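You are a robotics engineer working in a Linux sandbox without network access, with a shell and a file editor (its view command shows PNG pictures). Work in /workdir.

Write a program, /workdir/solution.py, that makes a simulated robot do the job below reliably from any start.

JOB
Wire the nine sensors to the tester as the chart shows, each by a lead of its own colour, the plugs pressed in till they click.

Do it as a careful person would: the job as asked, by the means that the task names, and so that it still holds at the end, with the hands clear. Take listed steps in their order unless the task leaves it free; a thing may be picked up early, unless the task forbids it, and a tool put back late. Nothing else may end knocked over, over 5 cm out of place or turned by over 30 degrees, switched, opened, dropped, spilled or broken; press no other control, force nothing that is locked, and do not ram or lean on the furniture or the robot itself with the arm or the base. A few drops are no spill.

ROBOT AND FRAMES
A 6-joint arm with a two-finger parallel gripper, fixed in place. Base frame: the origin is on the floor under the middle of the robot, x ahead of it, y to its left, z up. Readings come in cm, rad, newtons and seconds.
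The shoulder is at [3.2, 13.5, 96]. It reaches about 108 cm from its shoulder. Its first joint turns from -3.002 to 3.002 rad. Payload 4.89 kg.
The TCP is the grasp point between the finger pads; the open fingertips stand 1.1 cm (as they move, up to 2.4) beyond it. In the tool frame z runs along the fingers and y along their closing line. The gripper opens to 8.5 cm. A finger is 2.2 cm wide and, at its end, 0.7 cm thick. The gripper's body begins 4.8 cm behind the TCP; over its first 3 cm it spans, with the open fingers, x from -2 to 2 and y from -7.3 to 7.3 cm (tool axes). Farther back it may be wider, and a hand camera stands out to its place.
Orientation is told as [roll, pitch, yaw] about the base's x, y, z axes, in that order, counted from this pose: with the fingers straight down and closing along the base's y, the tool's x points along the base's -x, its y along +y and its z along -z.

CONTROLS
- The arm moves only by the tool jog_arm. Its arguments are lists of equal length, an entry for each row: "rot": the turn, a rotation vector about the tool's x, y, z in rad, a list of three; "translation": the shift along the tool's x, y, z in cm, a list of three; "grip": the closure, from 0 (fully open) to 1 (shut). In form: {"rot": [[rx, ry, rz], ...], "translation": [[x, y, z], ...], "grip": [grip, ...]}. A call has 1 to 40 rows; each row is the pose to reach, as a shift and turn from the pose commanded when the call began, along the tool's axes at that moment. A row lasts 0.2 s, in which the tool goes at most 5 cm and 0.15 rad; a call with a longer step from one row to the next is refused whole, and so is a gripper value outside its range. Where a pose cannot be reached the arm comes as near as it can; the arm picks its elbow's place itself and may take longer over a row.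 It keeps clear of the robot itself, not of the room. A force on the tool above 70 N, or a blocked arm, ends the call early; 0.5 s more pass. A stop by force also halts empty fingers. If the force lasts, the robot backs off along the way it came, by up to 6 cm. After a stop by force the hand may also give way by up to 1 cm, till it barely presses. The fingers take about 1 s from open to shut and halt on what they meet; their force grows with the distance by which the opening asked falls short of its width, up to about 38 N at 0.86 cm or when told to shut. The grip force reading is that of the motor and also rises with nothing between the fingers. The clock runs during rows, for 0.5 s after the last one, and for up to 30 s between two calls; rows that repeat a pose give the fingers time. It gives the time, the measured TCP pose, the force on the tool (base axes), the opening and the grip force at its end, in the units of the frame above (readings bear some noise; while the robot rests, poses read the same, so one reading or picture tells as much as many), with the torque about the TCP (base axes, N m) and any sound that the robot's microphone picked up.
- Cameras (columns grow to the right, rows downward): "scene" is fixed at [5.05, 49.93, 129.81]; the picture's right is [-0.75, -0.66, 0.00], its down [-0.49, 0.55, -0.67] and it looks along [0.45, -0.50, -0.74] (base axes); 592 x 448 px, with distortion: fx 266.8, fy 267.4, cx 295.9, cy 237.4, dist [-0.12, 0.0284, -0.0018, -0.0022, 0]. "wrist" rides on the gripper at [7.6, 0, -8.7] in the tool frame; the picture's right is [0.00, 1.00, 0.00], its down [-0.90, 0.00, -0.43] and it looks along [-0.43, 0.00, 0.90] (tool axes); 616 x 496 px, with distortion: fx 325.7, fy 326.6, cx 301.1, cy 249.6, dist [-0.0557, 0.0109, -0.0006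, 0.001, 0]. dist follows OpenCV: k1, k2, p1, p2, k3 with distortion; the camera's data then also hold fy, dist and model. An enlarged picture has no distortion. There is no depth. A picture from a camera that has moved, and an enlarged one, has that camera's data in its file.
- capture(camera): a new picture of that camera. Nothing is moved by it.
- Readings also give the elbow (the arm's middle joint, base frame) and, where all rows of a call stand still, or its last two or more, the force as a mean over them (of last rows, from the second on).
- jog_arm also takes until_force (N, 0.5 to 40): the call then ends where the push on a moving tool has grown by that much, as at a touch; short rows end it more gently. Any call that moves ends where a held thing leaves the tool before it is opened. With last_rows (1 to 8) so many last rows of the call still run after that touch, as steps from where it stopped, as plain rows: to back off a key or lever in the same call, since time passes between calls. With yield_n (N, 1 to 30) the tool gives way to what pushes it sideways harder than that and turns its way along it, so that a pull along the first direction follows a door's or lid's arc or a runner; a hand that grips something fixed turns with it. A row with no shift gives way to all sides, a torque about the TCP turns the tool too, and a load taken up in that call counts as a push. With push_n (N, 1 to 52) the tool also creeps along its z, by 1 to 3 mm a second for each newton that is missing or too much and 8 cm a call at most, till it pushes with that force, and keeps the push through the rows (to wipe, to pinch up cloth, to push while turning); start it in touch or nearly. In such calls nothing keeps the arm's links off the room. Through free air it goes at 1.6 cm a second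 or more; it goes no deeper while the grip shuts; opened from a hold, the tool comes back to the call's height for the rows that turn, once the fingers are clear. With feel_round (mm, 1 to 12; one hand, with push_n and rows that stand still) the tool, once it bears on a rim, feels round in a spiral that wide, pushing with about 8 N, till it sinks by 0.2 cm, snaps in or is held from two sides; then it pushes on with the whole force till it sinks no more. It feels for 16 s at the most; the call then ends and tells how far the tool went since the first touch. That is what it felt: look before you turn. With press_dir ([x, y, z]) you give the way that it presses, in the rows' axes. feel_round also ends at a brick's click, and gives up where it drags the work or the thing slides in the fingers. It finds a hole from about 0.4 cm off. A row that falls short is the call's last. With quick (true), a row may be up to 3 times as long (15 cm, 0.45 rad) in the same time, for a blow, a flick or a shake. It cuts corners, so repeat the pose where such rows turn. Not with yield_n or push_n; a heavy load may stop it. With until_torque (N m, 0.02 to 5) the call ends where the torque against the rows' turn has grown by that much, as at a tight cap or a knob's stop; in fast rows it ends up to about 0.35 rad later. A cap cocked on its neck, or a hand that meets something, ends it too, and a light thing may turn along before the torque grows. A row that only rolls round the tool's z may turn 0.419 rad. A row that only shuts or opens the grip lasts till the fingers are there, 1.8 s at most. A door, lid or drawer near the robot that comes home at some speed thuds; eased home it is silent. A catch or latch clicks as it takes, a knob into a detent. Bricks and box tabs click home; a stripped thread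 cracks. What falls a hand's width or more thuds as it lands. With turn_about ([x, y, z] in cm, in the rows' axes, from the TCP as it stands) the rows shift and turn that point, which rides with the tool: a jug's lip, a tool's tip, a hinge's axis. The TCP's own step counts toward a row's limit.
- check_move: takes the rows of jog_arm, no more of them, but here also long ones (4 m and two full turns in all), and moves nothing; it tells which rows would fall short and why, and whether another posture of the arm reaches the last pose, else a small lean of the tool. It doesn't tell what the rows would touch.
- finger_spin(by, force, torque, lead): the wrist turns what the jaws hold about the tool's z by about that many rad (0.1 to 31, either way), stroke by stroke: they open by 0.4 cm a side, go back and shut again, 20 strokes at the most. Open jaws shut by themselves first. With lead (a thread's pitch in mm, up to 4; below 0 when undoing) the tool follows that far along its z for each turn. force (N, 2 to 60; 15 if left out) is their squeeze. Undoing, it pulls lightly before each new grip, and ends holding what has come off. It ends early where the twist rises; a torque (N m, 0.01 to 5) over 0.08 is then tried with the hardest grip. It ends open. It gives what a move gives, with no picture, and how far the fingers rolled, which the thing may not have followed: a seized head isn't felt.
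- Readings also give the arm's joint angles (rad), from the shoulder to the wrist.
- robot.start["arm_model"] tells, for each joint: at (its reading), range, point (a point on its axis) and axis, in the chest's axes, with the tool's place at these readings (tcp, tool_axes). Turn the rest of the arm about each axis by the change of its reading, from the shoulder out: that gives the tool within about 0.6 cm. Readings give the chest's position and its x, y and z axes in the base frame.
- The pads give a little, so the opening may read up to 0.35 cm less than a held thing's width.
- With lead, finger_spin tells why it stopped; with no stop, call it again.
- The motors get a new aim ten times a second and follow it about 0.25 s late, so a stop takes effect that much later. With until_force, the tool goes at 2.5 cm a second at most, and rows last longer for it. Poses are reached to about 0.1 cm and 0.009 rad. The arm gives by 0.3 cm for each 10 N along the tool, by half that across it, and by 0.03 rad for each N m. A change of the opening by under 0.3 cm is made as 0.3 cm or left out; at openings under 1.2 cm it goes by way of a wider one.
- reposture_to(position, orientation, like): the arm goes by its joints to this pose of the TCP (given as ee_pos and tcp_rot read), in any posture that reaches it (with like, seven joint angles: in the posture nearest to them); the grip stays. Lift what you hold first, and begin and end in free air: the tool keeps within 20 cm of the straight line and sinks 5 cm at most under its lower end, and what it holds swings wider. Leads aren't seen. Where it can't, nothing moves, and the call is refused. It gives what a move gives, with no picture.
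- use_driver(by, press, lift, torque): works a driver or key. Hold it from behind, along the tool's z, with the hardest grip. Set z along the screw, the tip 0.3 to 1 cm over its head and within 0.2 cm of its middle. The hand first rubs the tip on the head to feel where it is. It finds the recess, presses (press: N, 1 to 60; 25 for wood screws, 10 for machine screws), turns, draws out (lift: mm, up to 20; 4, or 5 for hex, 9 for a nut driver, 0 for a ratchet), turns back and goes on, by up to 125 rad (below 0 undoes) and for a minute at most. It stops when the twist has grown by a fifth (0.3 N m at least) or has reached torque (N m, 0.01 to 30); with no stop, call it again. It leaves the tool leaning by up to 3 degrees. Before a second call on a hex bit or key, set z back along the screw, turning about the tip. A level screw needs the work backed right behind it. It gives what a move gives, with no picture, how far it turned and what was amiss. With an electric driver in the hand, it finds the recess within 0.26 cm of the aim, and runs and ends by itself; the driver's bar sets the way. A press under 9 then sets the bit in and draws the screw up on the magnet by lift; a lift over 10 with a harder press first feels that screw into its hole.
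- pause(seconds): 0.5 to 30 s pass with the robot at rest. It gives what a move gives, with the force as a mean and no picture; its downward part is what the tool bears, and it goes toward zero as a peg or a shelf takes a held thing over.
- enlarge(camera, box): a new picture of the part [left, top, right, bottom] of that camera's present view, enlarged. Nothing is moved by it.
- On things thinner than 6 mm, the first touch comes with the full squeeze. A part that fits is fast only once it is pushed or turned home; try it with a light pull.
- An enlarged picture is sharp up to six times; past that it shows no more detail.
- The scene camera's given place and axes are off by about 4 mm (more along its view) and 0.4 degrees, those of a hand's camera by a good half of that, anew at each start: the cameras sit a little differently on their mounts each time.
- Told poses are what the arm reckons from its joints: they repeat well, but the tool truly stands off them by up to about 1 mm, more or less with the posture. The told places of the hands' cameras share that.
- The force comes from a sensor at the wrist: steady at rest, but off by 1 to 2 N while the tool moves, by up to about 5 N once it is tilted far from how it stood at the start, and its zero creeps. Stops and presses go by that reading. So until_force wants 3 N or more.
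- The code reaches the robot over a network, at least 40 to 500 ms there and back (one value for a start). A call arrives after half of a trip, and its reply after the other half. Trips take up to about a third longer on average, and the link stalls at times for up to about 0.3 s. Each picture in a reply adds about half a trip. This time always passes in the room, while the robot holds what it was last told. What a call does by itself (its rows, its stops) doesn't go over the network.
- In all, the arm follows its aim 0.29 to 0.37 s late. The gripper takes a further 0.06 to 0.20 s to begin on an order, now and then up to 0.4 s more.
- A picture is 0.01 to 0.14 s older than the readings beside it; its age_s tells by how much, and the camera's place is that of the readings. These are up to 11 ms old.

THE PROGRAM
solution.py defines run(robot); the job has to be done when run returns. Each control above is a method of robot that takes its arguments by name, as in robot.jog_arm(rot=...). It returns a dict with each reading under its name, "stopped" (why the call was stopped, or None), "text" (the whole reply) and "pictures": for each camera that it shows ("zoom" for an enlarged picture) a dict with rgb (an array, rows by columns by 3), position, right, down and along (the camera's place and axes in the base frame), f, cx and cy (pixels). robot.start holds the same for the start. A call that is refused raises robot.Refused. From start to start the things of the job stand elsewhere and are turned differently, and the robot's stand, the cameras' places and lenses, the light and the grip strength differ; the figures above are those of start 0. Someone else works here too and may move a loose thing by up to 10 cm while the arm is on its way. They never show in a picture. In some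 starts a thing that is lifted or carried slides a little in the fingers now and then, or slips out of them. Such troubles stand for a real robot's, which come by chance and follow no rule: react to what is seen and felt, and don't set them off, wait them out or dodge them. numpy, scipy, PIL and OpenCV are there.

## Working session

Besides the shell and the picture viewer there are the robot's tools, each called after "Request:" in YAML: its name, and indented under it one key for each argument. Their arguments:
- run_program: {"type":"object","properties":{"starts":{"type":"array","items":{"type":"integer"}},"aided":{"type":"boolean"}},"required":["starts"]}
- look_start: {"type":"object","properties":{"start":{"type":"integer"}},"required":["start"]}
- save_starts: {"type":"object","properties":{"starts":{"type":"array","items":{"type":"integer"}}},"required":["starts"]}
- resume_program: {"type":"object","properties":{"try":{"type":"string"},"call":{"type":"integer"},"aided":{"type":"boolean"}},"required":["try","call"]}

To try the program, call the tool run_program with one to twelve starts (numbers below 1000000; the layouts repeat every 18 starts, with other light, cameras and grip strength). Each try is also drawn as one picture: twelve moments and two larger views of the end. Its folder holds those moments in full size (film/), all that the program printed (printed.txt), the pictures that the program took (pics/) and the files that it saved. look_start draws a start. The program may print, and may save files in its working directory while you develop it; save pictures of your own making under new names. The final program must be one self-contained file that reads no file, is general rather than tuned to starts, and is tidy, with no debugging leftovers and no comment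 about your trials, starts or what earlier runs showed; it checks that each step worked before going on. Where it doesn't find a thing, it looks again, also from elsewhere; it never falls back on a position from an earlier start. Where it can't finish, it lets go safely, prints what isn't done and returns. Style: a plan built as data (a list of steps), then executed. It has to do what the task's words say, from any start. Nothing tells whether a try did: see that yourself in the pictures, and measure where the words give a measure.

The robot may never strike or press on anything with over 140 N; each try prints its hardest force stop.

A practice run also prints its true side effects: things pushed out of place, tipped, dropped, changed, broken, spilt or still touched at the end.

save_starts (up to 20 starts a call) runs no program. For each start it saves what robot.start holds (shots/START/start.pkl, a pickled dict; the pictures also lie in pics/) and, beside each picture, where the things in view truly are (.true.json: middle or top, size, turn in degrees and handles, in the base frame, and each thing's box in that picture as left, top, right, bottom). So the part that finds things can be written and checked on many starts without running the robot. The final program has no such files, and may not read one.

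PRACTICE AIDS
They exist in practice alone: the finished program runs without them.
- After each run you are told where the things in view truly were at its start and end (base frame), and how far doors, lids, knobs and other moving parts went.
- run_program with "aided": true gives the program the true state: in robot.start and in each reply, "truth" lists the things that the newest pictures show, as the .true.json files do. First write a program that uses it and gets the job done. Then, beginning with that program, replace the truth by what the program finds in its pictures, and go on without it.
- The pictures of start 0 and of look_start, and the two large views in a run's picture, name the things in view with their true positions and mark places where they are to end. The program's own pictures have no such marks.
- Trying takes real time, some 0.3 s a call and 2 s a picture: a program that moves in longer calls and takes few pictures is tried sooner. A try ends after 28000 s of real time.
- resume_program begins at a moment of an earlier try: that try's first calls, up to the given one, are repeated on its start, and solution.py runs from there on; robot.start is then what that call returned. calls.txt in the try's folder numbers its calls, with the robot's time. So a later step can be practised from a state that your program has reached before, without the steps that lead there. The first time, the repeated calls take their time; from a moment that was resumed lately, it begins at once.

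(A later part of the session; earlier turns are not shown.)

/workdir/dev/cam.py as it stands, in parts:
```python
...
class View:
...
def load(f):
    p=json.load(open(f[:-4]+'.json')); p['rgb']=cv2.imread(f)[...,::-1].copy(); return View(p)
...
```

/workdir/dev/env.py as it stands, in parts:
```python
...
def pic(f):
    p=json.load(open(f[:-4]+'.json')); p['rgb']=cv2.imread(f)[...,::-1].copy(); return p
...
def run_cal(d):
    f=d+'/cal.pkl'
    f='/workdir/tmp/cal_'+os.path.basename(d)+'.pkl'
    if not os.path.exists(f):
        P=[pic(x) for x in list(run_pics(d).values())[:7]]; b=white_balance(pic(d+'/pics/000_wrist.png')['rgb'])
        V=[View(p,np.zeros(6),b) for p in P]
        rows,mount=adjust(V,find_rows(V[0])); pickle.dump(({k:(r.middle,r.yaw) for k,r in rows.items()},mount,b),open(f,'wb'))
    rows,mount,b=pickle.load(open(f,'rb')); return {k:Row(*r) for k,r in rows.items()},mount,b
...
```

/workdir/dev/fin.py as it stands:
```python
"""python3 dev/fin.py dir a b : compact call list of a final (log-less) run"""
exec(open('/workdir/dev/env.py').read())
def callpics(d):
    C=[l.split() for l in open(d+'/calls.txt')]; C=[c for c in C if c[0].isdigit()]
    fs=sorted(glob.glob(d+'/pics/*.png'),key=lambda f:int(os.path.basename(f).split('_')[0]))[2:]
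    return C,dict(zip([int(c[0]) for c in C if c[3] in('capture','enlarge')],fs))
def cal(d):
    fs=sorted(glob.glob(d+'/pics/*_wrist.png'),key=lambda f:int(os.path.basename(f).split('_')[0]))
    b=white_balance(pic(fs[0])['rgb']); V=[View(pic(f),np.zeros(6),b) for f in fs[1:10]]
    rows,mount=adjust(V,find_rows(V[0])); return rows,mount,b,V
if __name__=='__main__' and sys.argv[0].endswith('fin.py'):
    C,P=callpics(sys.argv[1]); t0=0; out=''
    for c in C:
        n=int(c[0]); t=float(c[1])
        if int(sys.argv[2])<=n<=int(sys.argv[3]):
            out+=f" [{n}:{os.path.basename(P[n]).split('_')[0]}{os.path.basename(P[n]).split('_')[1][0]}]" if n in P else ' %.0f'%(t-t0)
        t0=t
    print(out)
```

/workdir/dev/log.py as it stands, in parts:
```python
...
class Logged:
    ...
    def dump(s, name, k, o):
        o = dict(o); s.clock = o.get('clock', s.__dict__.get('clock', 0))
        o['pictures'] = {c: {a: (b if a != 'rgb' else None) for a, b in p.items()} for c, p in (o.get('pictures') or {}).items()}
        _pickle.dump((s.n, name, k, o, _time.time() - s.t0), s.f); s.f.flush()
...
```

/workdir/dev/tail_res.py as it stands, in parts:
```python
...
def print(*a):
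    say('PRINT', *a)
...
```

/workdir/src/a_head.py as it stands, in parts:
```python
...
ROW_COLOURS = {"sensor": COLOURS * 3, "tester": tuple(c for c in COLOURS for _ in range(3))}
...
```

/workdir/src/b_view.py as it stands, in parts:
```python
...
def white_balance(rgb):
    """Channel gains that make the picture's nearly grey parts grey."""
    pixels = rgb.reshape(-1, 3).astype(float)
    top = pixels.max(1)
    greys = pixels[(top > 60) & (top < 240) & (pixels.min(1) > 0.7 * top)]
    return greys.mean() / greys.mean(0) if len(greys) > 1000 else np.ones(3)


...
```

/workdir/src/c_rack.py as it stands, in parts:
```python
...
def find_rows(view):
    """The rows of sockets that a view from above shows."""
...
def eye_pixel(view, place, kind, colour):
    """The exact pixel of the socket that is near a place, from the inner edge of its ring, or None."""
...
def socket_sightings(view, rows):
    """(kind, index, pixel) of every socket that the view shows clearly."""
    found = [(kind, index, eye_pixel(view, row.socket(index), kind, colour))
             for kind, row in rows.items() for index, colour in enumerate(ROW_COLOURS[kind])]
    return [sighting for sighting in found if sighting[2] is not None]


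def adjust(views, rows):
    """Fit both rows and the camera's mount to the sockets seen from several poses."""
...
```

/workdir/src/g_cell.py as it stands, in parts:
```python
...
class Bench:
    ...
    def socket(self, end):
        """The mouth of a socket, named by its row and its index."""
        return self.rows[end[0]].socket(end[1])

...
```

```bash
cd /workdir && cat src/e_plugs.py
```

```text
# ---------------------------------------------------------------- plugs

CABLE_TINT = {"red": -0.02, "yellow": 0.25, "blue": 0.1}     # a thin cable blurs into the green
FINGER_ROW = 0.03      # the fingers hide the wrist picture below this slope from its axis


@dataclass
class Plug:
    """A plug's body: z points to the pin, y along the line on which fingers close on it."""
    colour: str
    centre: np.ndarray
    axes: np.ndarray
    measured: bool = False      # whether it was seen clearly between the fingers

    @property
    def way(self):
        return self.axes[:, 2]

    @property
    def tip(self):
        return self.centre + (HALF_BODY[2] + PIN) * self.way

    @property
    def tail(self):
        return self.centre - (HALF_BODY[2] + BOOT) * self.way

    @property
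    def lean(self):
        """In the tool's frame: 0 if it lies across the fingers, a right angle if it points along them."""
        return float(np.arctan2(self.way[2], self.way[0]))

    @property
    def fit_to_press(self):
        """In the tool's frame: whether the hand would stay off a socket while the plug goes home in it."""
        return 0.65 < self.lean < 1.6 and -0.6 < (PAD_CORNER - self.centre) @ self.way < HALF_BODY[2] - 0.05

    def matches(self, other):
        """Whether the two are sightings of one plug."""
        return self.colour == other.colour and np.linalg.norm([self.tip - other.tip, self.tail - other.tail]) < 1.6

    def rolled(self, angle):
        return Plug(self.colour, self.centre, self.axes @ turn(angle * UP))

    def carried(self, pose):
        """The plug, given in the tool's frame, in the base frame."""
        return Plug(self.colour, pose[0] + pose[1] @ self.centre, pose[1] @ self.axes)

    def seen_from(self, pose):
        """The plug, given in the base frame, in the tool's frame."""
        return Plug(self.colour, (self.centre - pose[0]) @ pose[1], pose[1].T @ self.axes)


def level_plug(colour, centre, way):
    """A plug with its y level."""
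    side = unit(np.cross(way, UP + [1e-6, 0, 0]))
    return Plug(colour, np.asarray(centre, float), np.stack([np.cross(side, way), side, way], 1))


def plug_in_hand(colour, lean, centre=BETWEEN_PADS):
    """A plug between the fingers, in the tool's frame."""
    return Plug(colour, np.multiply(centre, [1, 0, 1]), turn([0, np.pi / 2 - lean, 0]))


def seated_plug(colour, mouth):
    return level_plug(colour, mouth + HALF_BODY[2] * UP, -UP)


def above_fingers(view, points, margin=25):
    c = (points - view.position) @ view.axes
    return view.shows(points, margin) & (c[..., 1] < FINGER_ROW * c[..., 2])


def directions(dips):
    return np.array([np.cos(dip) * heading(yaw) - np.sin(dip) * UP for dip in dips
                     for yaw in np.linspace(-np.pi, np.pi, max(4, int(48 * np.cos(dip))), endpoint=False)])


def thick_places(views, colour, heights):
    """Points at these heights where every view shows something of the colour as thick as a plug."""
    places = None
    for view in views:
        depth = cv2.distanceTransform((view.tint(colour) > 0.2).astype(np.uint8), cv2.DIST_L2, 5)
        if places is None:
            pixels = np.argwhere(depth > 2.5)[:, ::-1]
            places = np.vstack([view.at_height(pixels, height) for height in heights])
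        away = (places - view.position) @ view.axes[:, 2]
        places = places[view.sample(depth, places) * away / view.focal[0] > 0.5]
    grain = np.array([0.2, 0.2, 0.01])
    return np.unique(np.round(places / grain), axis=0) * grain


def likeness(view, colour, places, ways):
    """How much a view looks like a plug at each place, pointing each way: a body, a black boot, a bare pin."""
    light, green = view.rgb.max(2), view.tint("green") > 0.25
    dark = np.clip(1.4 - 2.2 * light / (np.median(light[green]) if green.any() else 150), 0, 1)
    member = np.clip(view.tint(colour) / 0.2 - 0.5, 0, 1)
    sides = unit(np.cross(ways, (places - view.position)[:, None]))

    def probe(image, along, across):
        return view.sample(image, np.array([places[:, None] + a * ways + b * sides for a in along for b in across]))

    body = probe(member, (-1.2, -0.6, 0, 0.6, 1.2), (-0.5, 0.5)).mean(0)
    boot = probe(dark * (1 - member), (-1.8, -2.0, -2.2), (0,))
    cord = probe(member, (-2.8,), (-0.1, 0.1)).max(0)
    pin = probe(np.maximum(member, dark), (1.9, 2.3, 2.8), (-0.4, 0, 0.4)).mean(0)
    flanks = probe(np.maximum(member, dark), (-2.1,), (-0.75, 0.75)).mean(0)
    beside = probe(member, (-0.8, 0.8), (-1.1, 1.1)).mean(0)
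    score = 2 * body + (boot.max(0) + boot.mean(0)) / 2 + 0.4 * cord - 0.6 * pin - 0.4 * flanks - 0.4 * beside
    return score * (body > 0.75) * (boot.max(0) > 0.3)


def spot_plugs(views, colour, places, ways):
    """The plugs at any of the places."""
    if not len(places):
        return []
    score = np.vstack([np.mean([likeness(view, colour, some, ways) for view in views], 0)
                       for some in np.array_split(places, 1 + len(places) * len(ways) // 50000)])
    found = []
    while score.max() > 2.0:
        at, way = np.unravel_index(score.argmax(), score.shape)
        found.append(level_plug(colour, places[at], ways[way]))
        score[np.all(np.abs((places - places[at]) @ found[-1].axes) < [2.0, 1.2, 2.2], 1)] = 0
    return found


def plug_parts():
    """Points on the plug's convex parts, from the cable to the pin."""
    def rings(*profile):
        return np.vstack([radius * directions([0])[::2] + z * UP for radius, z in profile])

    ball = directions(np.radians(np.arange(-84, 90, 12)))[1::2]
    end = HALF_BODY[2]
    return {"cable": rings((0.2, -end - BOOT - 0.6), (0.2, -end - BOOT)),
            "boot": rings((0.283, -end - BOOT), (0.387, -end)),
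            "body": np.copysign([0.47, 0.47, end - BODY_ROUNDING], ball) + BODY_ROUNDING * ball,
            "pin": rings((0.25, end), (0.25, end + PIN - 0.25), (0.13, end + PIN))}


PLUG_PARTS = plug_parts()


def outline(view, plug, names):
    """Points, in the plug's frame, on the visible outline of these parts, and its normals in the picture."""
    eye = (view.position - plug.centre) @ plug.way
    points, normals, nearer = [], [], []
    depth = {name: max(eye - part[:, 2].max(), part[:, 2].min() - eye) for name, part in PLUG_PARTS.items()}
    for name in sorted(depth, key=depth.get):
        part = PLUG_PARTS[name]
        pixels = view.pixel(plug.centre + part @ plug.axes.T).astype(np.float32)
        hull = cv2.convexHull(pixels, returnPoints=False).ravel()
        if name in names:
            loop = np.append(hull, hull[0])
            sides = np.diff(pixels[loop], axis=0)
            lengths = np.append(0, np.cumsum(np.linalg.norm(sides, axis=1)))
            marks = np.arange(1.0, lengths[-1], 2.0)
            rim = np.stack([np.interp(marks, lengths, column[loop]) for column in (*part.T, *pixels.T)], 1)
            free = np.array([all(cv2.pointPolygonTest(cover, tuple(pixel), True) < -2.0 for cover in nearer)
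                             for pixel in rim[:, 3:]], bool)
            points.append(rim[free, :3])
            normals.append(unit(sides[np.searchsorted(lengths, marks[free]) - 1])[:, ::-1] * [1, -1])
        nearer.append(pixels[hull])
    return np.vstack(points), np.vstack(normals)


def outline_edges(view, plug, reach, gripped=False):
    """Outline points, their normals, and the pixels of the picture's edges within reach of them.

    A wide search finds where the body's colour ends; a narrow one the steepest change."""
    wide = reach > 0.15
    points, normals = outline(view, plug, ("body",) if wide else ("cable", "boot", "body"))
    usable = points[:, 2] > -HALF_BODY[2] - BOOT - 0.01
    if gripped:
        usable &= np.abs(points[:, 2]) > HALF_BODY[2] - BODY_ROUNDING
    points, normals = points[usable], normals[usable]
    steps = np.linspace(-1, 1, 41) * max(reach * view.scale(plug.centre), 2.0)
    base = view.pixel(plug.centre + points @ plug.axes.T)
    profile = sample(view.smooth, base[:, None] + normals[:, None] * steps[:, None])
    if wide:
        middle = (profile[:, :6].mean(1) + profile[:, -6:].mean(1)) / 2
        member = tint(profile, plug.colour) > np.clip(tint(middle, plug.colour), 0.05, 0.3)[:, None]
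        edge = np.argmax(np.cumsum(2.0 * member - 1, 1), 1)
        good = member.any(1)
    else:
        blurred = ndimage.gaussian_filter1d(profile, 0.6 / (steps[1] - steps[0]), 1)
        change = np.linalg.norm(np.diff(blurred, axis=1), axis=2)
        edge = change.argmax(1)
        good = change.max(1) > 2.5 * (steps[1] - steps[0])
    good &= (edge > 0) & (edge < len(steps) - 2)
    pixels = base + normals * (steps[edge] + (steps[1] - steps[0]) / 2)[:, None]
    return points[good], normals[good], pixels[good], len(points)


def fit_plug(views, plug, slack, reaches=(0.7, 0.4, 0.2, 0.15, 0.1), gripped=False):
    """Fit a plug to its outline in the views; also gives the share of the outline that matches.

    slack is how far the plug may be off along and about its own axes."""
    def moved(x):
        return Plug(plug.colour, plug.centre + plug.axes @ x[:3], plug.axes @ turn(x[3:]))

    def misses(x):
        body = moved(x)
        return np.concatenate([np.sum((pixels - view.pixel(body.centre + points @ body.axes.T)) * normals, 1)
                               / view.scale(plug.centre) for view, (points, normals, pixels, _) in zip(views, edges)])

    x, stiffness = np.zeros(6), np.diag(np.asarray(slack, float) ** -2)
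    for reach in reaches:
        edges = [outline_edges(view, moved(x), reach, gripped) for view in views]
        for _ in range(4):
            gaps = misses(x)
            slopes = np.stack([(misses(x + 1e-4 * e) - gaps) / 1e-4 for e in np.eye(6)], 1)
            weighted = slopes.T / (1 + (gaps / (reach / 4)) ** 2) / (reach / 2) ** 2
            x = x - np.linalg.solve(weighted @ slopes + stiffness, weighted @ gaps + stiffness @ x)
    return moved(x), np.sum(np.abs(misses(x)) < 0.6 * reaches[-1]) / max(sum(e[3] for e in edges), 1)


FLAT_SLACK = (0.02, 2.0, 2.0, 1.0, 0.01, 0.01)
LOOSE_SLACK = (2.0, 2.0, 2.0, 1.0, 1.0, 0.5)
UPRIGHT_SLACK = (0.15, 0.15, 1.0, 0.1, 0.1, 1.0)


def lying_plugs(view, in_sight):
    """The plugs that lie flat on the bench. in_sight tells which places count."""
    found = []
    green = (view.tint("green") > 0.25).astype(np.float32)
    for colour in COLOURS:
        places = thick_places([view], colour, [BENCH_Z + HALF_BODY[0]])
        on_bench = view.sample(green, places[:, None] + 2.5 * directions([0])).mean(1) > 0.2
        for plug in spot_plugs([view], colour, places[on_bench & in_sight(view, places)], directions([0])):
            plug, match = fit_plug([view], plug, FLAT_SLACK)
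            found += [plug] * bool(match > 0.5)
    return found


def plugs_in_space(views, colour, heights, dips, allowed):
    """The plugs of a colour that all the views show, however they lie. allowed tells which places count."""
    places = thick_places(views, colour, heights)
    fits = []
    for plug in spot_plugs(views, colour, places[allowed(places)], directions(dips)):
        rolled = (fit_plug(views, plug.rolled(roll), LOOSE_SLACK) for roll in (0, 0.5, -0.5))
        fits.append(max(rolled, key=lambda fit: fit[1]))
    say("  fits", [(plug.centre, round(match, 2)) for plug, match in fits])
    return [plug for plug, match in fits if match > 0.6 and allowed(plug.centre)]


def plug_up_close(view, plug):
    """A loose plug as a close view shows it, or None. The hand may have pressed it flat by its cable."""
    way = heading(yaw_of(plug.way))
    flat = level_plug(plug.colour, [*plug.centre[:2], BENCH_Z + HALF_BODY[0]], way)
    best, best_match = fit_plug([view], flat, FLAT_SLACK)
    say("  flat", best_match)
    for start in (plug, best.rolled(0.5), best.rolled(-0.5)):
        if best_match < 0.85:
            seen, match = fit_plug([view], start, LOOSE_SLACK)
            if match - 0.1 > best_match and min(seen.tip[2], seen.centre[2] - 0.4) > BENCH_Z - 0.1:
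                best, best_match = seen, match - 0.1
    say("  close", best_match)
    return best if best_match > 0.62 else None


def gripped_plug(view, pose, guess, roll):
    """Where the plug sits between the fingers, in the tool's frame, or None if the view does not tell.

    Cables in front of the plug can mimic its edges, so only a much better match overrules the guess."""
    known = plug_in_hand(guess.colour, guess.lean, guess.centre)
    _, kept = fit_plug([view], known.rolled(roll).carried(pose), (0.01, 0.1, 0.01, 0.02, 0.003, 0.01),
                       (0.1, 0.06, 0.04), gripped=True)
    best, best_match = guess if kept > 0.72 else None, np.clip(0.6 + 0.4 * kept, 0.85, 0.93)
    leans = sorted(np.arange(-0.1, 1.6, 0.2), key=lambda lean: abs(lean - guess.lean))
    starts = [known] + [plug_in_hand(guess.colour, lean) for lean in leans]
    for shift, start in itertools.product((0, -0.8, 0.8, -1.5, 1.5), starts):
        plug = Plug(guess.colour, start.centre + shift * start.way, start.axes).rolled(roll).carried(pose)
        plug, _ = fit_plug([view], plug, (0.01, 0.1, 1.0, 0.01, 0.01, 0.01), (0.5, 0.25), gripped=True)
        plug, match = fit_plug([view], plug, (9, 9, 9, 0.02, 9, 0.01), (0.15, 0.1, 0.06, 0.04), gripped=True)
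        plug = plug.seen_from(pose)
        shifted = guess.measured and kept > 0.55 and np.linalg.norm(plug.centre - guess.centre) > 0.13
        if match > max(best_match, 0.97 * shifted):
            best, best_match = plug, match
        if max(best_match, kept) > 0.95:
            break
    say("  held", best and (best.centre, round(np.degrees(best.lean), 1).item()), best_match, kept)
    return best and replace(best, measured=guess.measured or max(best_match, kept) > 0.95)


def joined(view, plug, other):
    """Whether a cable runs from one plug to the other, as far as the view can tell."""
    cable = np.uint8(view.tint(plug.colour) > CABLE_TINT[plug.colour])
    patches = cv2.connectedComponents(cv2.dilate(cable, disc(0.5 * view.scale(plug.centre))))[1]
    ends = ndimage.map_coordinates(patches, view.pixel([plug.tail, other.tail]).T[::-1], order=0)
    return ends[0] == ends[1] != 0


def covered(view, mouth, colour):
    """Whether a cable of another colour lies where a plug's body is to stand."""
    foot = mouth + 0.2 * UP + np.vstack([radius * directions([0]) for radius in (0.7, 0.9)])
    return any(np.mean(view.sample(view.tint(other), foot) > 0.25) > 0.1 for other in COLOURS if other != colour)


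def wound(view, plug):
    """Whether a cable of a held plug's own colour runs across its pin."""
    across, along = np.meshgrid(np.arange(-0.9, 0.91, 0.1), HALF_BODY[2] + np.arange(0.4, PIN + 0.5, 0.1))
    points = plug.centre + across[..., None] * view.axes[:, 0] + along[..., None] * plug.way
    return np.mean((view.sample(view.tint(plug.colour), points) > 0.25).any(0)[np.abs(across[0]) > 0.35]) > 0.8


def stands(view, plug):
    """Whether a view clearly shows an upright plug about there."""
    body = plug.centre + list(itertools.product((-0.4, 0.4), (-0.4, 0.4), (0.3, 0.7, 1.1)))
    fits = (fit_plug([view], plug.rolled(roll), UPRIGHT_SLACK, (0.15, 0.15, 0.1)) for roll in (0, 0.5, -0.5))
    return (above_fingers(view, plug.tail, 10) and np.mean(view.sample(view.tint(plug.colour), body) > 0.2) > 0.75
            and any(match > 0.58 for _, match in fits))


def rise_of(views, seated):
    """How much higher the views show a plug than it would stand if seated; infinite if they do not show it."""
    views = [view for view in views if stands(view, seated)]
    if len(views) < 3:
        return np.inf
    fits = []
    for rise, roll in itertools.product((0, 0.35), (0, 0.5, -0.5)):
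        start = replace(seated, centre=seated.centre + rise * UP).rolled(roll)
        plug, match = fit_plug(views, start, UPRIGHT_SLACK, (0.15, 0.15, 0.1, 0.06))
        fits.append((plug.centre[2] - seated.centre[2], match))
    return max(fits, key=lambda fit: fit[1] - 0.2 * fit[0])[0]
```

```bash
cd /workdir && cat tmp/v3.py; echo ------; cat dev/post.py; echo -----; ls runs | tr '\n' ' '; ls keep | tr '\n' ' '; nproc; free -g; df -h . | tail -1
```

```text
import sys,re
A=sys.argv[1:]; sys.argv=['x']
exec(open('/workdir/dev/fin.py').read())
say=lambda *a:None
for d in A:
    rows,mount,b,V=cal(d); C,P=callpics(d); s=open('tmp/post_'+os.path.basename(d)+'.txt').read().split('<')[0]; O={'sensor':[],'tester':[]}
    for lab,n in re.findall(r' (\w)@(\d+)',s):
        e=('sensor',int(lab)-1) if lab.isdigit() else ('tester','ABCDEFGHJ'.index(lab))
        v=View(pic(P[int(n)]),mount,b); so=rows[e[0]].socket(e[1]); px=eye_pixel(v,so,e[0],ROW_COLOURS[e[0]][e[1]])
        if px is not None:
            yaw=yaw_of(v.axes[:,0])-np.pi/2; O[e[0]].append((v.at_height(px,so[2])-so)@turn(yaw*UP))
    print(d[-3:],'z',round(rows['sensor'].middle[2],2),round(rows['tester'].middle[2],2),'mount',mount[:3],np.degrees(mount[3:]),*[np.median(o,0)[:2] for o in O.values()])
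------
"""python3 dev/post.py dirs : order of presses and the checks of log-less runs"""
import sys
A=sys.argv[1:]; sys.argv=['x']
exec(open('/workdir/dev/fin.py').read())
say=lambda *a:None
def name(e): return ROW_LABELS[e[0]][e[1]]
def post(d):
    f='/workdir/tmp/post_'+os.path.basename(d)+'.txt'
    if os.path.exists(f): return open(f).read()
    rows,mount,b,V=cal(d); C,P=callpics(d); out=[]; grp=[]; fr=rows['sensor']
    ends=[(k,i) for k in rows for i in range(9)]
    def flush():
        if len(grp)>=12:
            views=[View(pic(P[n]),mount,b) for n in grp[:12]]
            r={e:rise_of(views,seated_plug(ROW_COLOURS[e[0]][e[1]],rows[e[0]].socket(e[1]))) for e in ends}
            out.append(f'<{grp[0]} '+' '.join(f'{name(e)}:{x:.2f}' for e,x in r.items() if x>0.12)+'>')
        grp.clear()
    for n in sorted(P):
        j=json.load(open(P[n][:-4]+'.json'))
        if 'wrist' in P[n]:
            ax=np.array([j[k] for k in('right','down','along')]).T; s=ax@[0,-0.319,0.948]
            t=fr.local(np.array(j['position'])+30*s)
            if n>20 and (grp or abs(t[0]-5)<7 and abs(abs(t[1])-9)<6 and s[2]>-0.9): grp.append(n)
            if len(grp)==12: flush()
        else:
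            flush()
            v=View(dict(j,rgb=np.zeros((2,2,3))),mount); c=v.position+13.6*v.ray([v.centre[0]*0+pic(P[n])['rgb'].shape[1]/2,pic(P[n])['rgb'].shape[0]/2])
            e=min(ends,key=lambda e:np.linalg.norm(rows[e[0]].socket(e[1])+3.6*UP-c))
            if np.linalg.norm(rows[e[0]].socket(e[1])+3.6*UP-c)<1.0: out.append(f'{name(e)}@{n}')
    flush(); s=os.path.basename(d)+' '+' '.join(out); open(f,'w').write(s); return s
from multiprocessing import Pool
with Pool(4) as p:
    for s in p.imap(post,A): print(s)
-----
002_start1 003_start0 004_start0 005_start0 006_start0 006_start1 006_start2 006_start3 006_start4 006_start5 006_start6 006_start7 006_start8 007_start0 007_start1 007_start3 007_start4 008_start3 009_start0 009_start1 009_start3 009_start4 010_start0 010_start1 010_start3 010_start4 011_start0 011_start1 011_start3 011_start4 012_start0 012_start10 012_start11 012_start12 012_start13 012_start15 012_start16 012_start17 012_start4 012_start5 012_start6 012_start9 013_start0 013_start10 013_start11 013_start17 014_start0 014_start1 015_start0 015_start10 015_start17 015_start9 016_start0 016_start10 016_start17 016_start9 017_start10 017_start14 017_start2 017_start9 018_start1 018_start14 018_start16 018_start17 018_start2 018_start3 018_start7 018_start9 019_start10 019_start11 019_start2 019_start7 020_start0 020_start13 020_start5 020_start7 021_start0 021_start13 021_start5 021_start7 022_start20 022_start22 022_start24 022_start26 022_start27 022_start30 022_start33 022_start34 023_start34 023_start37 023_start39 023_start46 023_start47 023_start50 023_start52 023_start53 024_start24 024_start30 024_start33 024_start34 025_start109 025_start111 025_start118 025_start119 027_start119 028_start119 029_start119 030_start119 031_start119 032_start119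 033_start118 033_start119 033_start32 033_start35 033_start38 033_start43 033_start45 033_start70 034_start119 035_start32 036_start45 037_start43 038_start43 039_start45 040_start43 041_start32 042_start119 043_start43 044_start119 045_start45 046_start32 047_start43 048_start54 048_start55 048_start57 048_start58 048_start59 048_start60 048_start62 048_start63 048_start65 048_start66 048_start67 048_start69 049_start63 050_start62 051_start62 052_start65 053_start62 054_start65 055_start200 055_start201 055_start202 055_start203 055_start204 055_start205 055_start206 055_start207 055_start208 055_start209 055_start210 055_start211 057_start208 058_start208 059_start208 060_start212 060_start213 060_start214 060_start215 060_start216 060_start217 060_start218 060_start219 060_start220 060_start221 060_start222 060_start223 062_start213 063_start201 064_start201 024_start24 024_start30 024_start33 024_start34 025_start109 025_start111 025_start118 025_start119 027_start119 028_start119 029_start119 030_start119 033_start118 033_start119 033_start32 033_start35 033_start38 033_start43 033_start45 033_start70 034_start119 035_start32 036_start45 037_start43 048_start54 048_start55 048_start57 048_start58 048_start59 048_start60 048_start62 048_start63 048_start65 048_start66 048_start67 048_start69 055_start200 055_start201 055_start202 055_start203 055_start204 055_start205 055_start206 055_start207 055_start208 055_start209 055_start210 055_start211 060_start213 060_start214 060_start215 060_start217 060_start221 060_start223 2
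               total        used        free      shared  buff/cache   available
Mem:               3           0           3           0           0           3
Swap:              0           0           0
/dev/vda        252G   13G   69G  16% /
```

```bash
cd /workdir && cat dev/log.py dev/say.py dev/tail.py dev/mkhook.py dev/hookcases.txt; cat tmp/body13.py; cat tmp/sh.sh; cat tmp/ed.py
```

```text
import pickle as _pickle, time as _time
np.set_printoptions(precision=2, suppress=True, linewidth=200)
class Logged:
    def __init__(s, robot):
        s.r = robot; s.start = robot.start; s.Refused = robot.Refused; s.n = 0
        s.f = open('log.pkl', 'wb'); s.t0 = _time.time(); s.dump('start', {}, robot.start)
    def dump(s, name, k, o):
        o = dict(o); s.clock = o.get('clock', s.__dict__.get('clock', 0))
        o['pictures'] = {c: {a: (b if a != 'rgb' else None) for a, b in p.items()} for c, p in (o.get('pictures') or {}).items()}
        _pickle.dump((s.n, name, k, o, _time.time() - s.t0), s.f); s.f.flush()
    def __getattr__(s, name):
        def call(**k):
            if _time.time() - s.t0 > 5400 and name == 'jog_arm': raise RuntimeError('dev time limit')
            o = getattr(s.r, name)(**k); s.n += 1; s.dump(name, k, o); return o
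        return call
_R = [None]
_J = [None]
def say(*a):
    r = _R[0]
    with open('say.txt', 'a') as f:
        _print('%4d %5.0f %5.0f' % (r.n, r.clock, _time.time() - r.t0), *[round(float(x), 2) if isinstance(x, (float, np.floating)) else x for x in a], file=f)
def snap(point, size=130):
    v = View(_R[0].start['pictures']['scene'])
    h = np.array([0.5, 0.4]) * size; m = np.clip(v.pixel(point), h + 1, np.array([591, 447]) - h)
    return _R[0].enlarge(camera='scene', box=[int(e) for e in (*(m - h), *(m + h))])

def say_mate(bench, wire, plug):
    anchor, lane, side = bench.socket(wire.ends[0]), wire.lane, np.sign(wire.lane @ bench.frame.axes[:, 1])
    plug and say("  MATE along", (plug.centre - anchor) @ lane, "front", (plug.centre - anchor) @ np.cross(UP, lane) * side, "turn", side * np.degrees(wrap(yaw_of(plug.way) - yaw_of(lane))), "dip", np.degrees(np.arcsin(-plug.way[2])), "roll", np.degrees(np.arcsin(plug.axes[2, 1])))
_run = run
_print = print
def print(*a):
    say('PRINT', *a)
def run(robot):
    import traceback
    robot = _R[0] = Logged(robot)
    try:
        _run(robot)
    except Exception:
        say(traceback.format_exc()[-600:])
        robot.capture(camera='wrist')
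"""python3 dev/mkhook.py body.py : resume build that knows several runs, told apart by the pose"""
exec(open('/workdir/dev/fin.py').read())
import base64
CASES=eval(open('/workdir/dev/hookcases.txt').read()); out=[]
for d,call,*given in CASES:
    f=f'/workdir/tmp/hook_{d}_{call}.pkl'
    if not os.path.exists(f):
        rows,mount,b,V=cal('keep/'+d); chart=read_chart(V[3],rows['tester']); L=log('keep/'+d) if not given else [(0,'start',{},pickle.load(open(f'shots/{d[9:]}/start.pkl','rb')),0)]
        st=L[0][3]; st.pop('truth',None); seated={}; link=Linkage(st)
        for c,p in st['pictures'].items(): p['rgb']=pic(f'keep/{d}/pics/000_{c}.png')['rgb'].shape
        for n,name,k,o,t in L:
            if n<=call and 'ee_pos' in o:
                pose=pose_of(o)
                if 'snap' in str(o.get('heard')):
                    c=pose[0]+pose[1]@[-.5,0,2.3]
                    seated[min(((k,i) for k in rows for i in range(9)),key=lambda e:np.linalg.norm(rows[e[0]].socket(e[1])-c))]=link.angles(pose)[0]
        if given:
            seated=given[0]; P=callpics('keep/'+d)[1]; v=View(pic(P[max(n for n in P if n<=call)])); pose=[v.position+v.axes@[0,3.1,11.1]]
        pickle.dump((pose[0],st,{k:(r.middle,r.yaw) for k,r in rows.items()},mount,b,(chart.origin,chart.axes,chart.wiring),seated),open(f,'wb'))
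    out.append(pickle.load(open(f,'rb')))
open('/workdir/dev/tail_res.py','w').write(open('/workdir/dev/tail_hook.py').read()+f'''
import base64 as _b64
_BLOB={base64.b64encode(pickle.dumps(out))!r}
def run(robot):
    import traceback
    robot = _R[0] = Logged(robot)
    try:
        now=robot.pause(seconds=0.5)
        _,st,rows,mount,bal,chart,seated=min(_pickle.loads(_b64.b64decode(_BLOB)),key=lambda c:np.linalg.norm(c[0]-now['ee_pos']))
        for p in st['pictures'].values(): p['rgb']=np.zeros(p['rgb'],np.uint8)
        robot.start=st
        job=_J[0]=Job(robot); arm=job.arm; arm.mount,arm.balance=mount,bal
        arm.note(now); arm.aim=arm.pose; arm.opening=arm.width*(arm.width>2)
        job.bench=Bench(arm.linkage,{{k:Row(*r) for k,r in rows.items()}},Chart(*chart))
        job.bench.seated=seated; arm.latched=len(seated)
        body(job)
    except Exception:
        say(traceback.format_exc()[-600:])
'''+open(sys.argv[1]).read())
os.system('sh /workdir/dev/build.sh tail_res')
[('060_start213', 276, {('sensor', 4): 0.0, ('tester', 5): 0.0, ('sensor', 7): 0.0, ('tester', 4): 0.0, ('sensor', 2): 0.0, ('tester', 6): 0.0, ('sensor', 1): 0.0, ('tester', 3): 0.0, ('sensor', 8): 0.0}), ('055_start201', 267, {('sensor', 4): 0.0, ('tester', 5): 0.0, ('sensor', 7): 0.0, ('tester', 4): 0.0, ('sensor', 2): 0.0, ('tester', 6): 0.0, ('sensor', 1): 0.0, ('tester', 3): 0.0, ('sensor', 8): 0.0})]def tr(job,end):
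    a=job.arm; o=a.robot.capture(camera='wrist'); s=job.bench.socket(end)
    say('TRUTH',[x['centre'] for x in o['truth'] if 'plug' in x['name'] and np.linalg.norm(np.array(x['centre'])-s-1.4*UP)<2])
def body(job):
    arm,bench=job.arm,job.bench
    job.held=plug_in_hand('blue',0.9); job.inspect(); end=('tester',7)
    job.press(end,arm.linkage.angles(arm.aim)[0]); st('done')
    for sw in (0.7,-0.7):
        job.view_of(bench.socket(end),26,bench.frame.yaw+sw,-0.5); arm.look_closely(bench.socket(end)+UP,160)
cd /workdir; d=$(ls -d runs/* | tail -1); echo $d; grep -v held $d/say.txt | cut -c1-200;  python3 tmp/v2.py $(ls -d keep/*_${d#*_}) $d ${1:-H} 2; python3 dev/mont.py 4 400 $(ls $d/pics/*zoom.png | tail -${2:-8})
import re
def sub(f,a,b,n=1):
    s=open(f).read(); assert s.count(a)>=1,(f,a); assert n==0 or s.count(a)==n,(f,a,s.count(a)); open(f,'w').write(s.replace(a,b))
def block(f,start,end,new):
    s=open(f).read(); i=s.index(start); j=s.index(end,i+1) if end else len(s); open(f,'w').write(s[:i]+new+s[j:])
```

```bash
cd /workdir && cat dev/fin.py; ls tmp/post_* | tr '\n' ' '; cat tmp/post_060_start221.txt
```

```text
"""python3 dev/fin.py dir a b : compact call list of a final (log-less) run"""
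exec(open('/workdir/dev/env.py').read())
def callpics(d):
    C=[l.split() for l in open(d+'/calls.txt')]; C=[c for c in C if c[0].isdigit()]
    fs=sorted(glob.glob(d+'/pics/*.png'),key=lambda f:int(os.path.basename(f).split('_')[0]))[2:]
    return C,dict(zip([int(c[0]) for c in C if c[3] in('capture','enlarge')],fs))
def cal(d):
    fs=sorted(glob.glob(d+'/pics/*_wrist.png'),key=lambda f:int(os.path.basename(f).split('_')[0]))
    b=white_balance(pic(fs[0])['rgb']); V=[View(pic(f),np.zeros(6),b) for f in fs[1:10]]
    rows,mount=adjust(V,find_rows(V[0])); return rows,mount,b,V
if __name__=='__main__' and sys.argv[0].endswith('fin.py'):
    C,P=callpics(sys.argv[1]); t0=0; out=''
    for c in C:
        n=int(c[0]); t=float(c[1])
        if int(sys.argv[2])<=n<=int(sys.argv[3]):
            out+=f" [{n}:{os.path.basename(P[n]).split('_')[0]}{os.path.basename(P[n]).split('_')[1][0]}]" if n in P else ' %.0f'%(t-t0)
        t0=t
    print(out)
tmp/post_055_start200.txt tmp/post_055_start201.txt tmp/post_055_start202.txt tmp/post_055_start203.txt tmp/post_055_start204.txt tmp/post_055_start205.txt tmp/post_055_start206.txt tmp/post_055_start207.txt tmp/post_055_start208.txt tmp/post_055_start209.txt tmp/post_055_start210.txt tmp/post_055_start211.txt tmp/post_060_start212.txt tmp/post_060_start213.txt tmp/post_060_start214.txt tmp/post_060_start215.txt tmp/post_060_start216.txt tmp/post_060_start217.txt tmp/post_060_start218.txt tmp/post_060_start219.txt tmp/post_060_start220.txt tmp/post_060_start221.txt tmp/post_060_start222.txt tmp/post_060_start223.txt 060_start221 2@32 D@59 D@95 7@123 C@150 8@176 E@203 1@229 B@257 4@294 A@323 5@350 F@377 F@385 F@393 3@419 G@446 G@454 9@480 H@507 H@517 6@543 J@570 <580 1:0.13 2:0.13 3:0.15 5:0.20 6:0.43 9:0.13 A:0.16 B:0.12 C:0.15 D:0.13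 E:0.15 F:0.17 H:0.16 J:0.15> 5@607 6@672 6@688 J@728 <738 1:0.13 2:0.12 3:0.16 5:inf 6:0.23 7:0.12 8:inf 9:0.15 A:0.18 B:0.15 C:0.17 D:0.16 G:0.22 H:0.13 J:0.15> C@772 C@775 A@788 A@791 G@863 G@866 G@874 G@909 G@917 6@930 6@933 <943 3:0.16 5:inf 6:0.16 A:0.16 B:0.17 C:0.16 D:0.13 F:0.20> 5@975 5@1093 F@1174 <1184 3:0.15 6:0.15 7:0.13 8:inf A:0.16 B:0.17 C:0.18 D:0.15 F:0.13 G:0.14 H:0.14 J:0.15>
```

```bash
cd /workdir && cat > tmp/v4.py <<'E'
"""cache sightings + eye pixels"""
import sys,re
A=sys.argv[1:]; sys.argv=['x']
exec(open('/workdir/dev/fin.py').read())
say=lambda *a:None
def lite(f):
    j=pic(f); j['rgb']=np.zeros((2,2,3),np.uint8); return j
def one(d):
    fs=sorted(glob.glob(d+'/pics/*_wrist.png'),key=lambda f:int(os.path.basename(f).split('_')[0]))
    b=white_balance(pic(fs[0])['rgb']); V=[View(pic(f),np.zeros(6),b) for f in fs[1:10]]
    r0=find_rows(V[0]); S=[socket_sightings(v,r0) for v in V]
    rows,mount=adjust(V,r0)
    C,P=callpics(d); s=open('tmp/post_'+os.path.basename(d)+'.txt').read().split('<')[0]; E=[]
    for lab,n in re.findall(r' (\w)@(\d+)',s):
        e=('sensor',int(lab)-1) if lab.isdigit() else ('tester','ABCDEFGHJ'.index(lab))
        v=View(pic(P[int(n)]),mount,b); so=rows[e[0]].socket(e[1]); px=eye_pixel(v,so,e[0],ROW_COLOURS[e[0]][e[1]])
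        if px is not None: E.append((e,lite(P[int(n)]),px))
    pickle.dump(({k:(r.middle,r.yaw) for k,r in r0.items()},[lite(f) for f in fs[1:10]],S,E),open('tmp/cal_'+d[-3:]+'.pkl','wb'))
from multiprocessing import Pool
with Pool(2) as p: p.map(one,A)
E
time python3 tmp/v4.py runs/055_* runs/060_*; ls runs/060_start221; head -c 1500 runs/060_start221/printed.txt; ls shots
```

```text
calls.txt
film
film.png
pics
printed.txt
solution.py
Another attempt at 2-D: the plug has slid in the fingers.
Another attempt at 5-F: the plug slipped out of the fingers.
Another attempt at 5-F: something is in the way.
Another attempt at 5-F: something is in the way.
Another attempt at 5-F: something is in the way.
Another attempt at 5-F: something is in the way.
Another attempt at 5-F: something is in the way.
Another attempt at 5-F: something is in the way.
Another attempt at 5-F: something is in the way.
Another attempt at 5-F: something is in the way.
Another attempt at 5-F: something is in the way.
Another attempt at 5-F: something is in the way.
Another attempt at 5-F: something is in the way.
Wiring 5-F: it did not work in several attempts.
Another attempt at 6-J: the plug slipped out of the fingers.
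Another attempt at 5-F: something is in the way.
Another attempt at 5-F: something is in the way.
Another attempt at 5-F: something is in the way.
Another attempt at 5-F: something is in the way.
Another attempt at 5-F: something is in the way.
Another attempt at 5-F: something is in the way.
Another attempt at 5-F: something is in the way.
Another attempt at 5-F: something is in the way.
Another attempt at 5-F: something is in the way.
Another attempt at 5-F: something is in the way.
Another attempt at 5-F: something is in the way.
Another attempt at 5-F: something is in the way.
Wiring 5-F: it did not work in several attempts.
Another attempt at 3-G: the plug has slid in the fingers.
Another attempt at 5-F: the plug sits0
1
10
11
118
119
12
13
14
15
16
17
2
201
208
213
217
223
3
4
5
6
7
8
9
real	0m27.484s
user	0m47.361s
sys	0m1.650s
```

```bash
cd /workdir && python3 - <<'E'
import json,glob
for s in (3,201,7,223):
    for f in sorted(glob.glob(f'shots/{s}/pics/*scene*.true.json')):
        j=json.load(open(f))
        L=j if isinstance(j,list) else j.get('things',j)
        print(s,[ (x['name'],x.get('centre') or x.get('top'),x.get('size'),x.get('turn') or x.get('yaw')) for x in L if 'plug' not in x['name']][:6])
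E
```

```text
3 [('red lead', [61.9, 35.1, 74.3], None, None), ('yellow lead', [54.6, 31.2, 74.3], None, None), ('blue lead', [45.5, -38.5, 74.2], None, None), ('red lead', [68.6, 39.2, 74.3], None, None), ('yellow lead', [54.3, -12.9, 74.3], None, None), ('blue lead', [56.6, -28.1, 74.3], None, None)]
201 [('red lead', [61.9, 35.1, 74.3], None, None), ('yellow lead', [54.6, 31.2, 74.3], None, None), ('blue lead', [45.5, -38.5, 74.2], None, None), ('red lead', [68.6, 39.2, 74.3], None, None), ('yellow lead', [54.3, -12.9, 74.3], None, None), ('blue lead', [56.6, -28.1, 74.3], None, None)]
7 [('red lead', [58.6, 30.0, 74.3], None, None), ('yellow lead', [69.7, 37.4, 74.3], None, None), ('blue lead', [57.1, -21.3, 74.3], None, None), ('red lead', [82.9, 42.7, 74.3], None, None), ('yellow lead', [63.6, -6.1, 74.3], None, None), ('blue lead', [81.6, -35.1, 74.7], None, None)]
223 [('red lead', [58.6, 30.0, 74.3], None, None), ('yellow lead', [69.7, 37.4, 74.3], None, None), ('blue lead', [57.1, -21.3, 74.3], None, None), ('red lead', [82.9, 42.7, 74.3], None, None), ('yellow lead', [63.6, -6.1, 74.3], None, None), ('blue lead', [81.6, -35.1, 74.7], None, None)]
```

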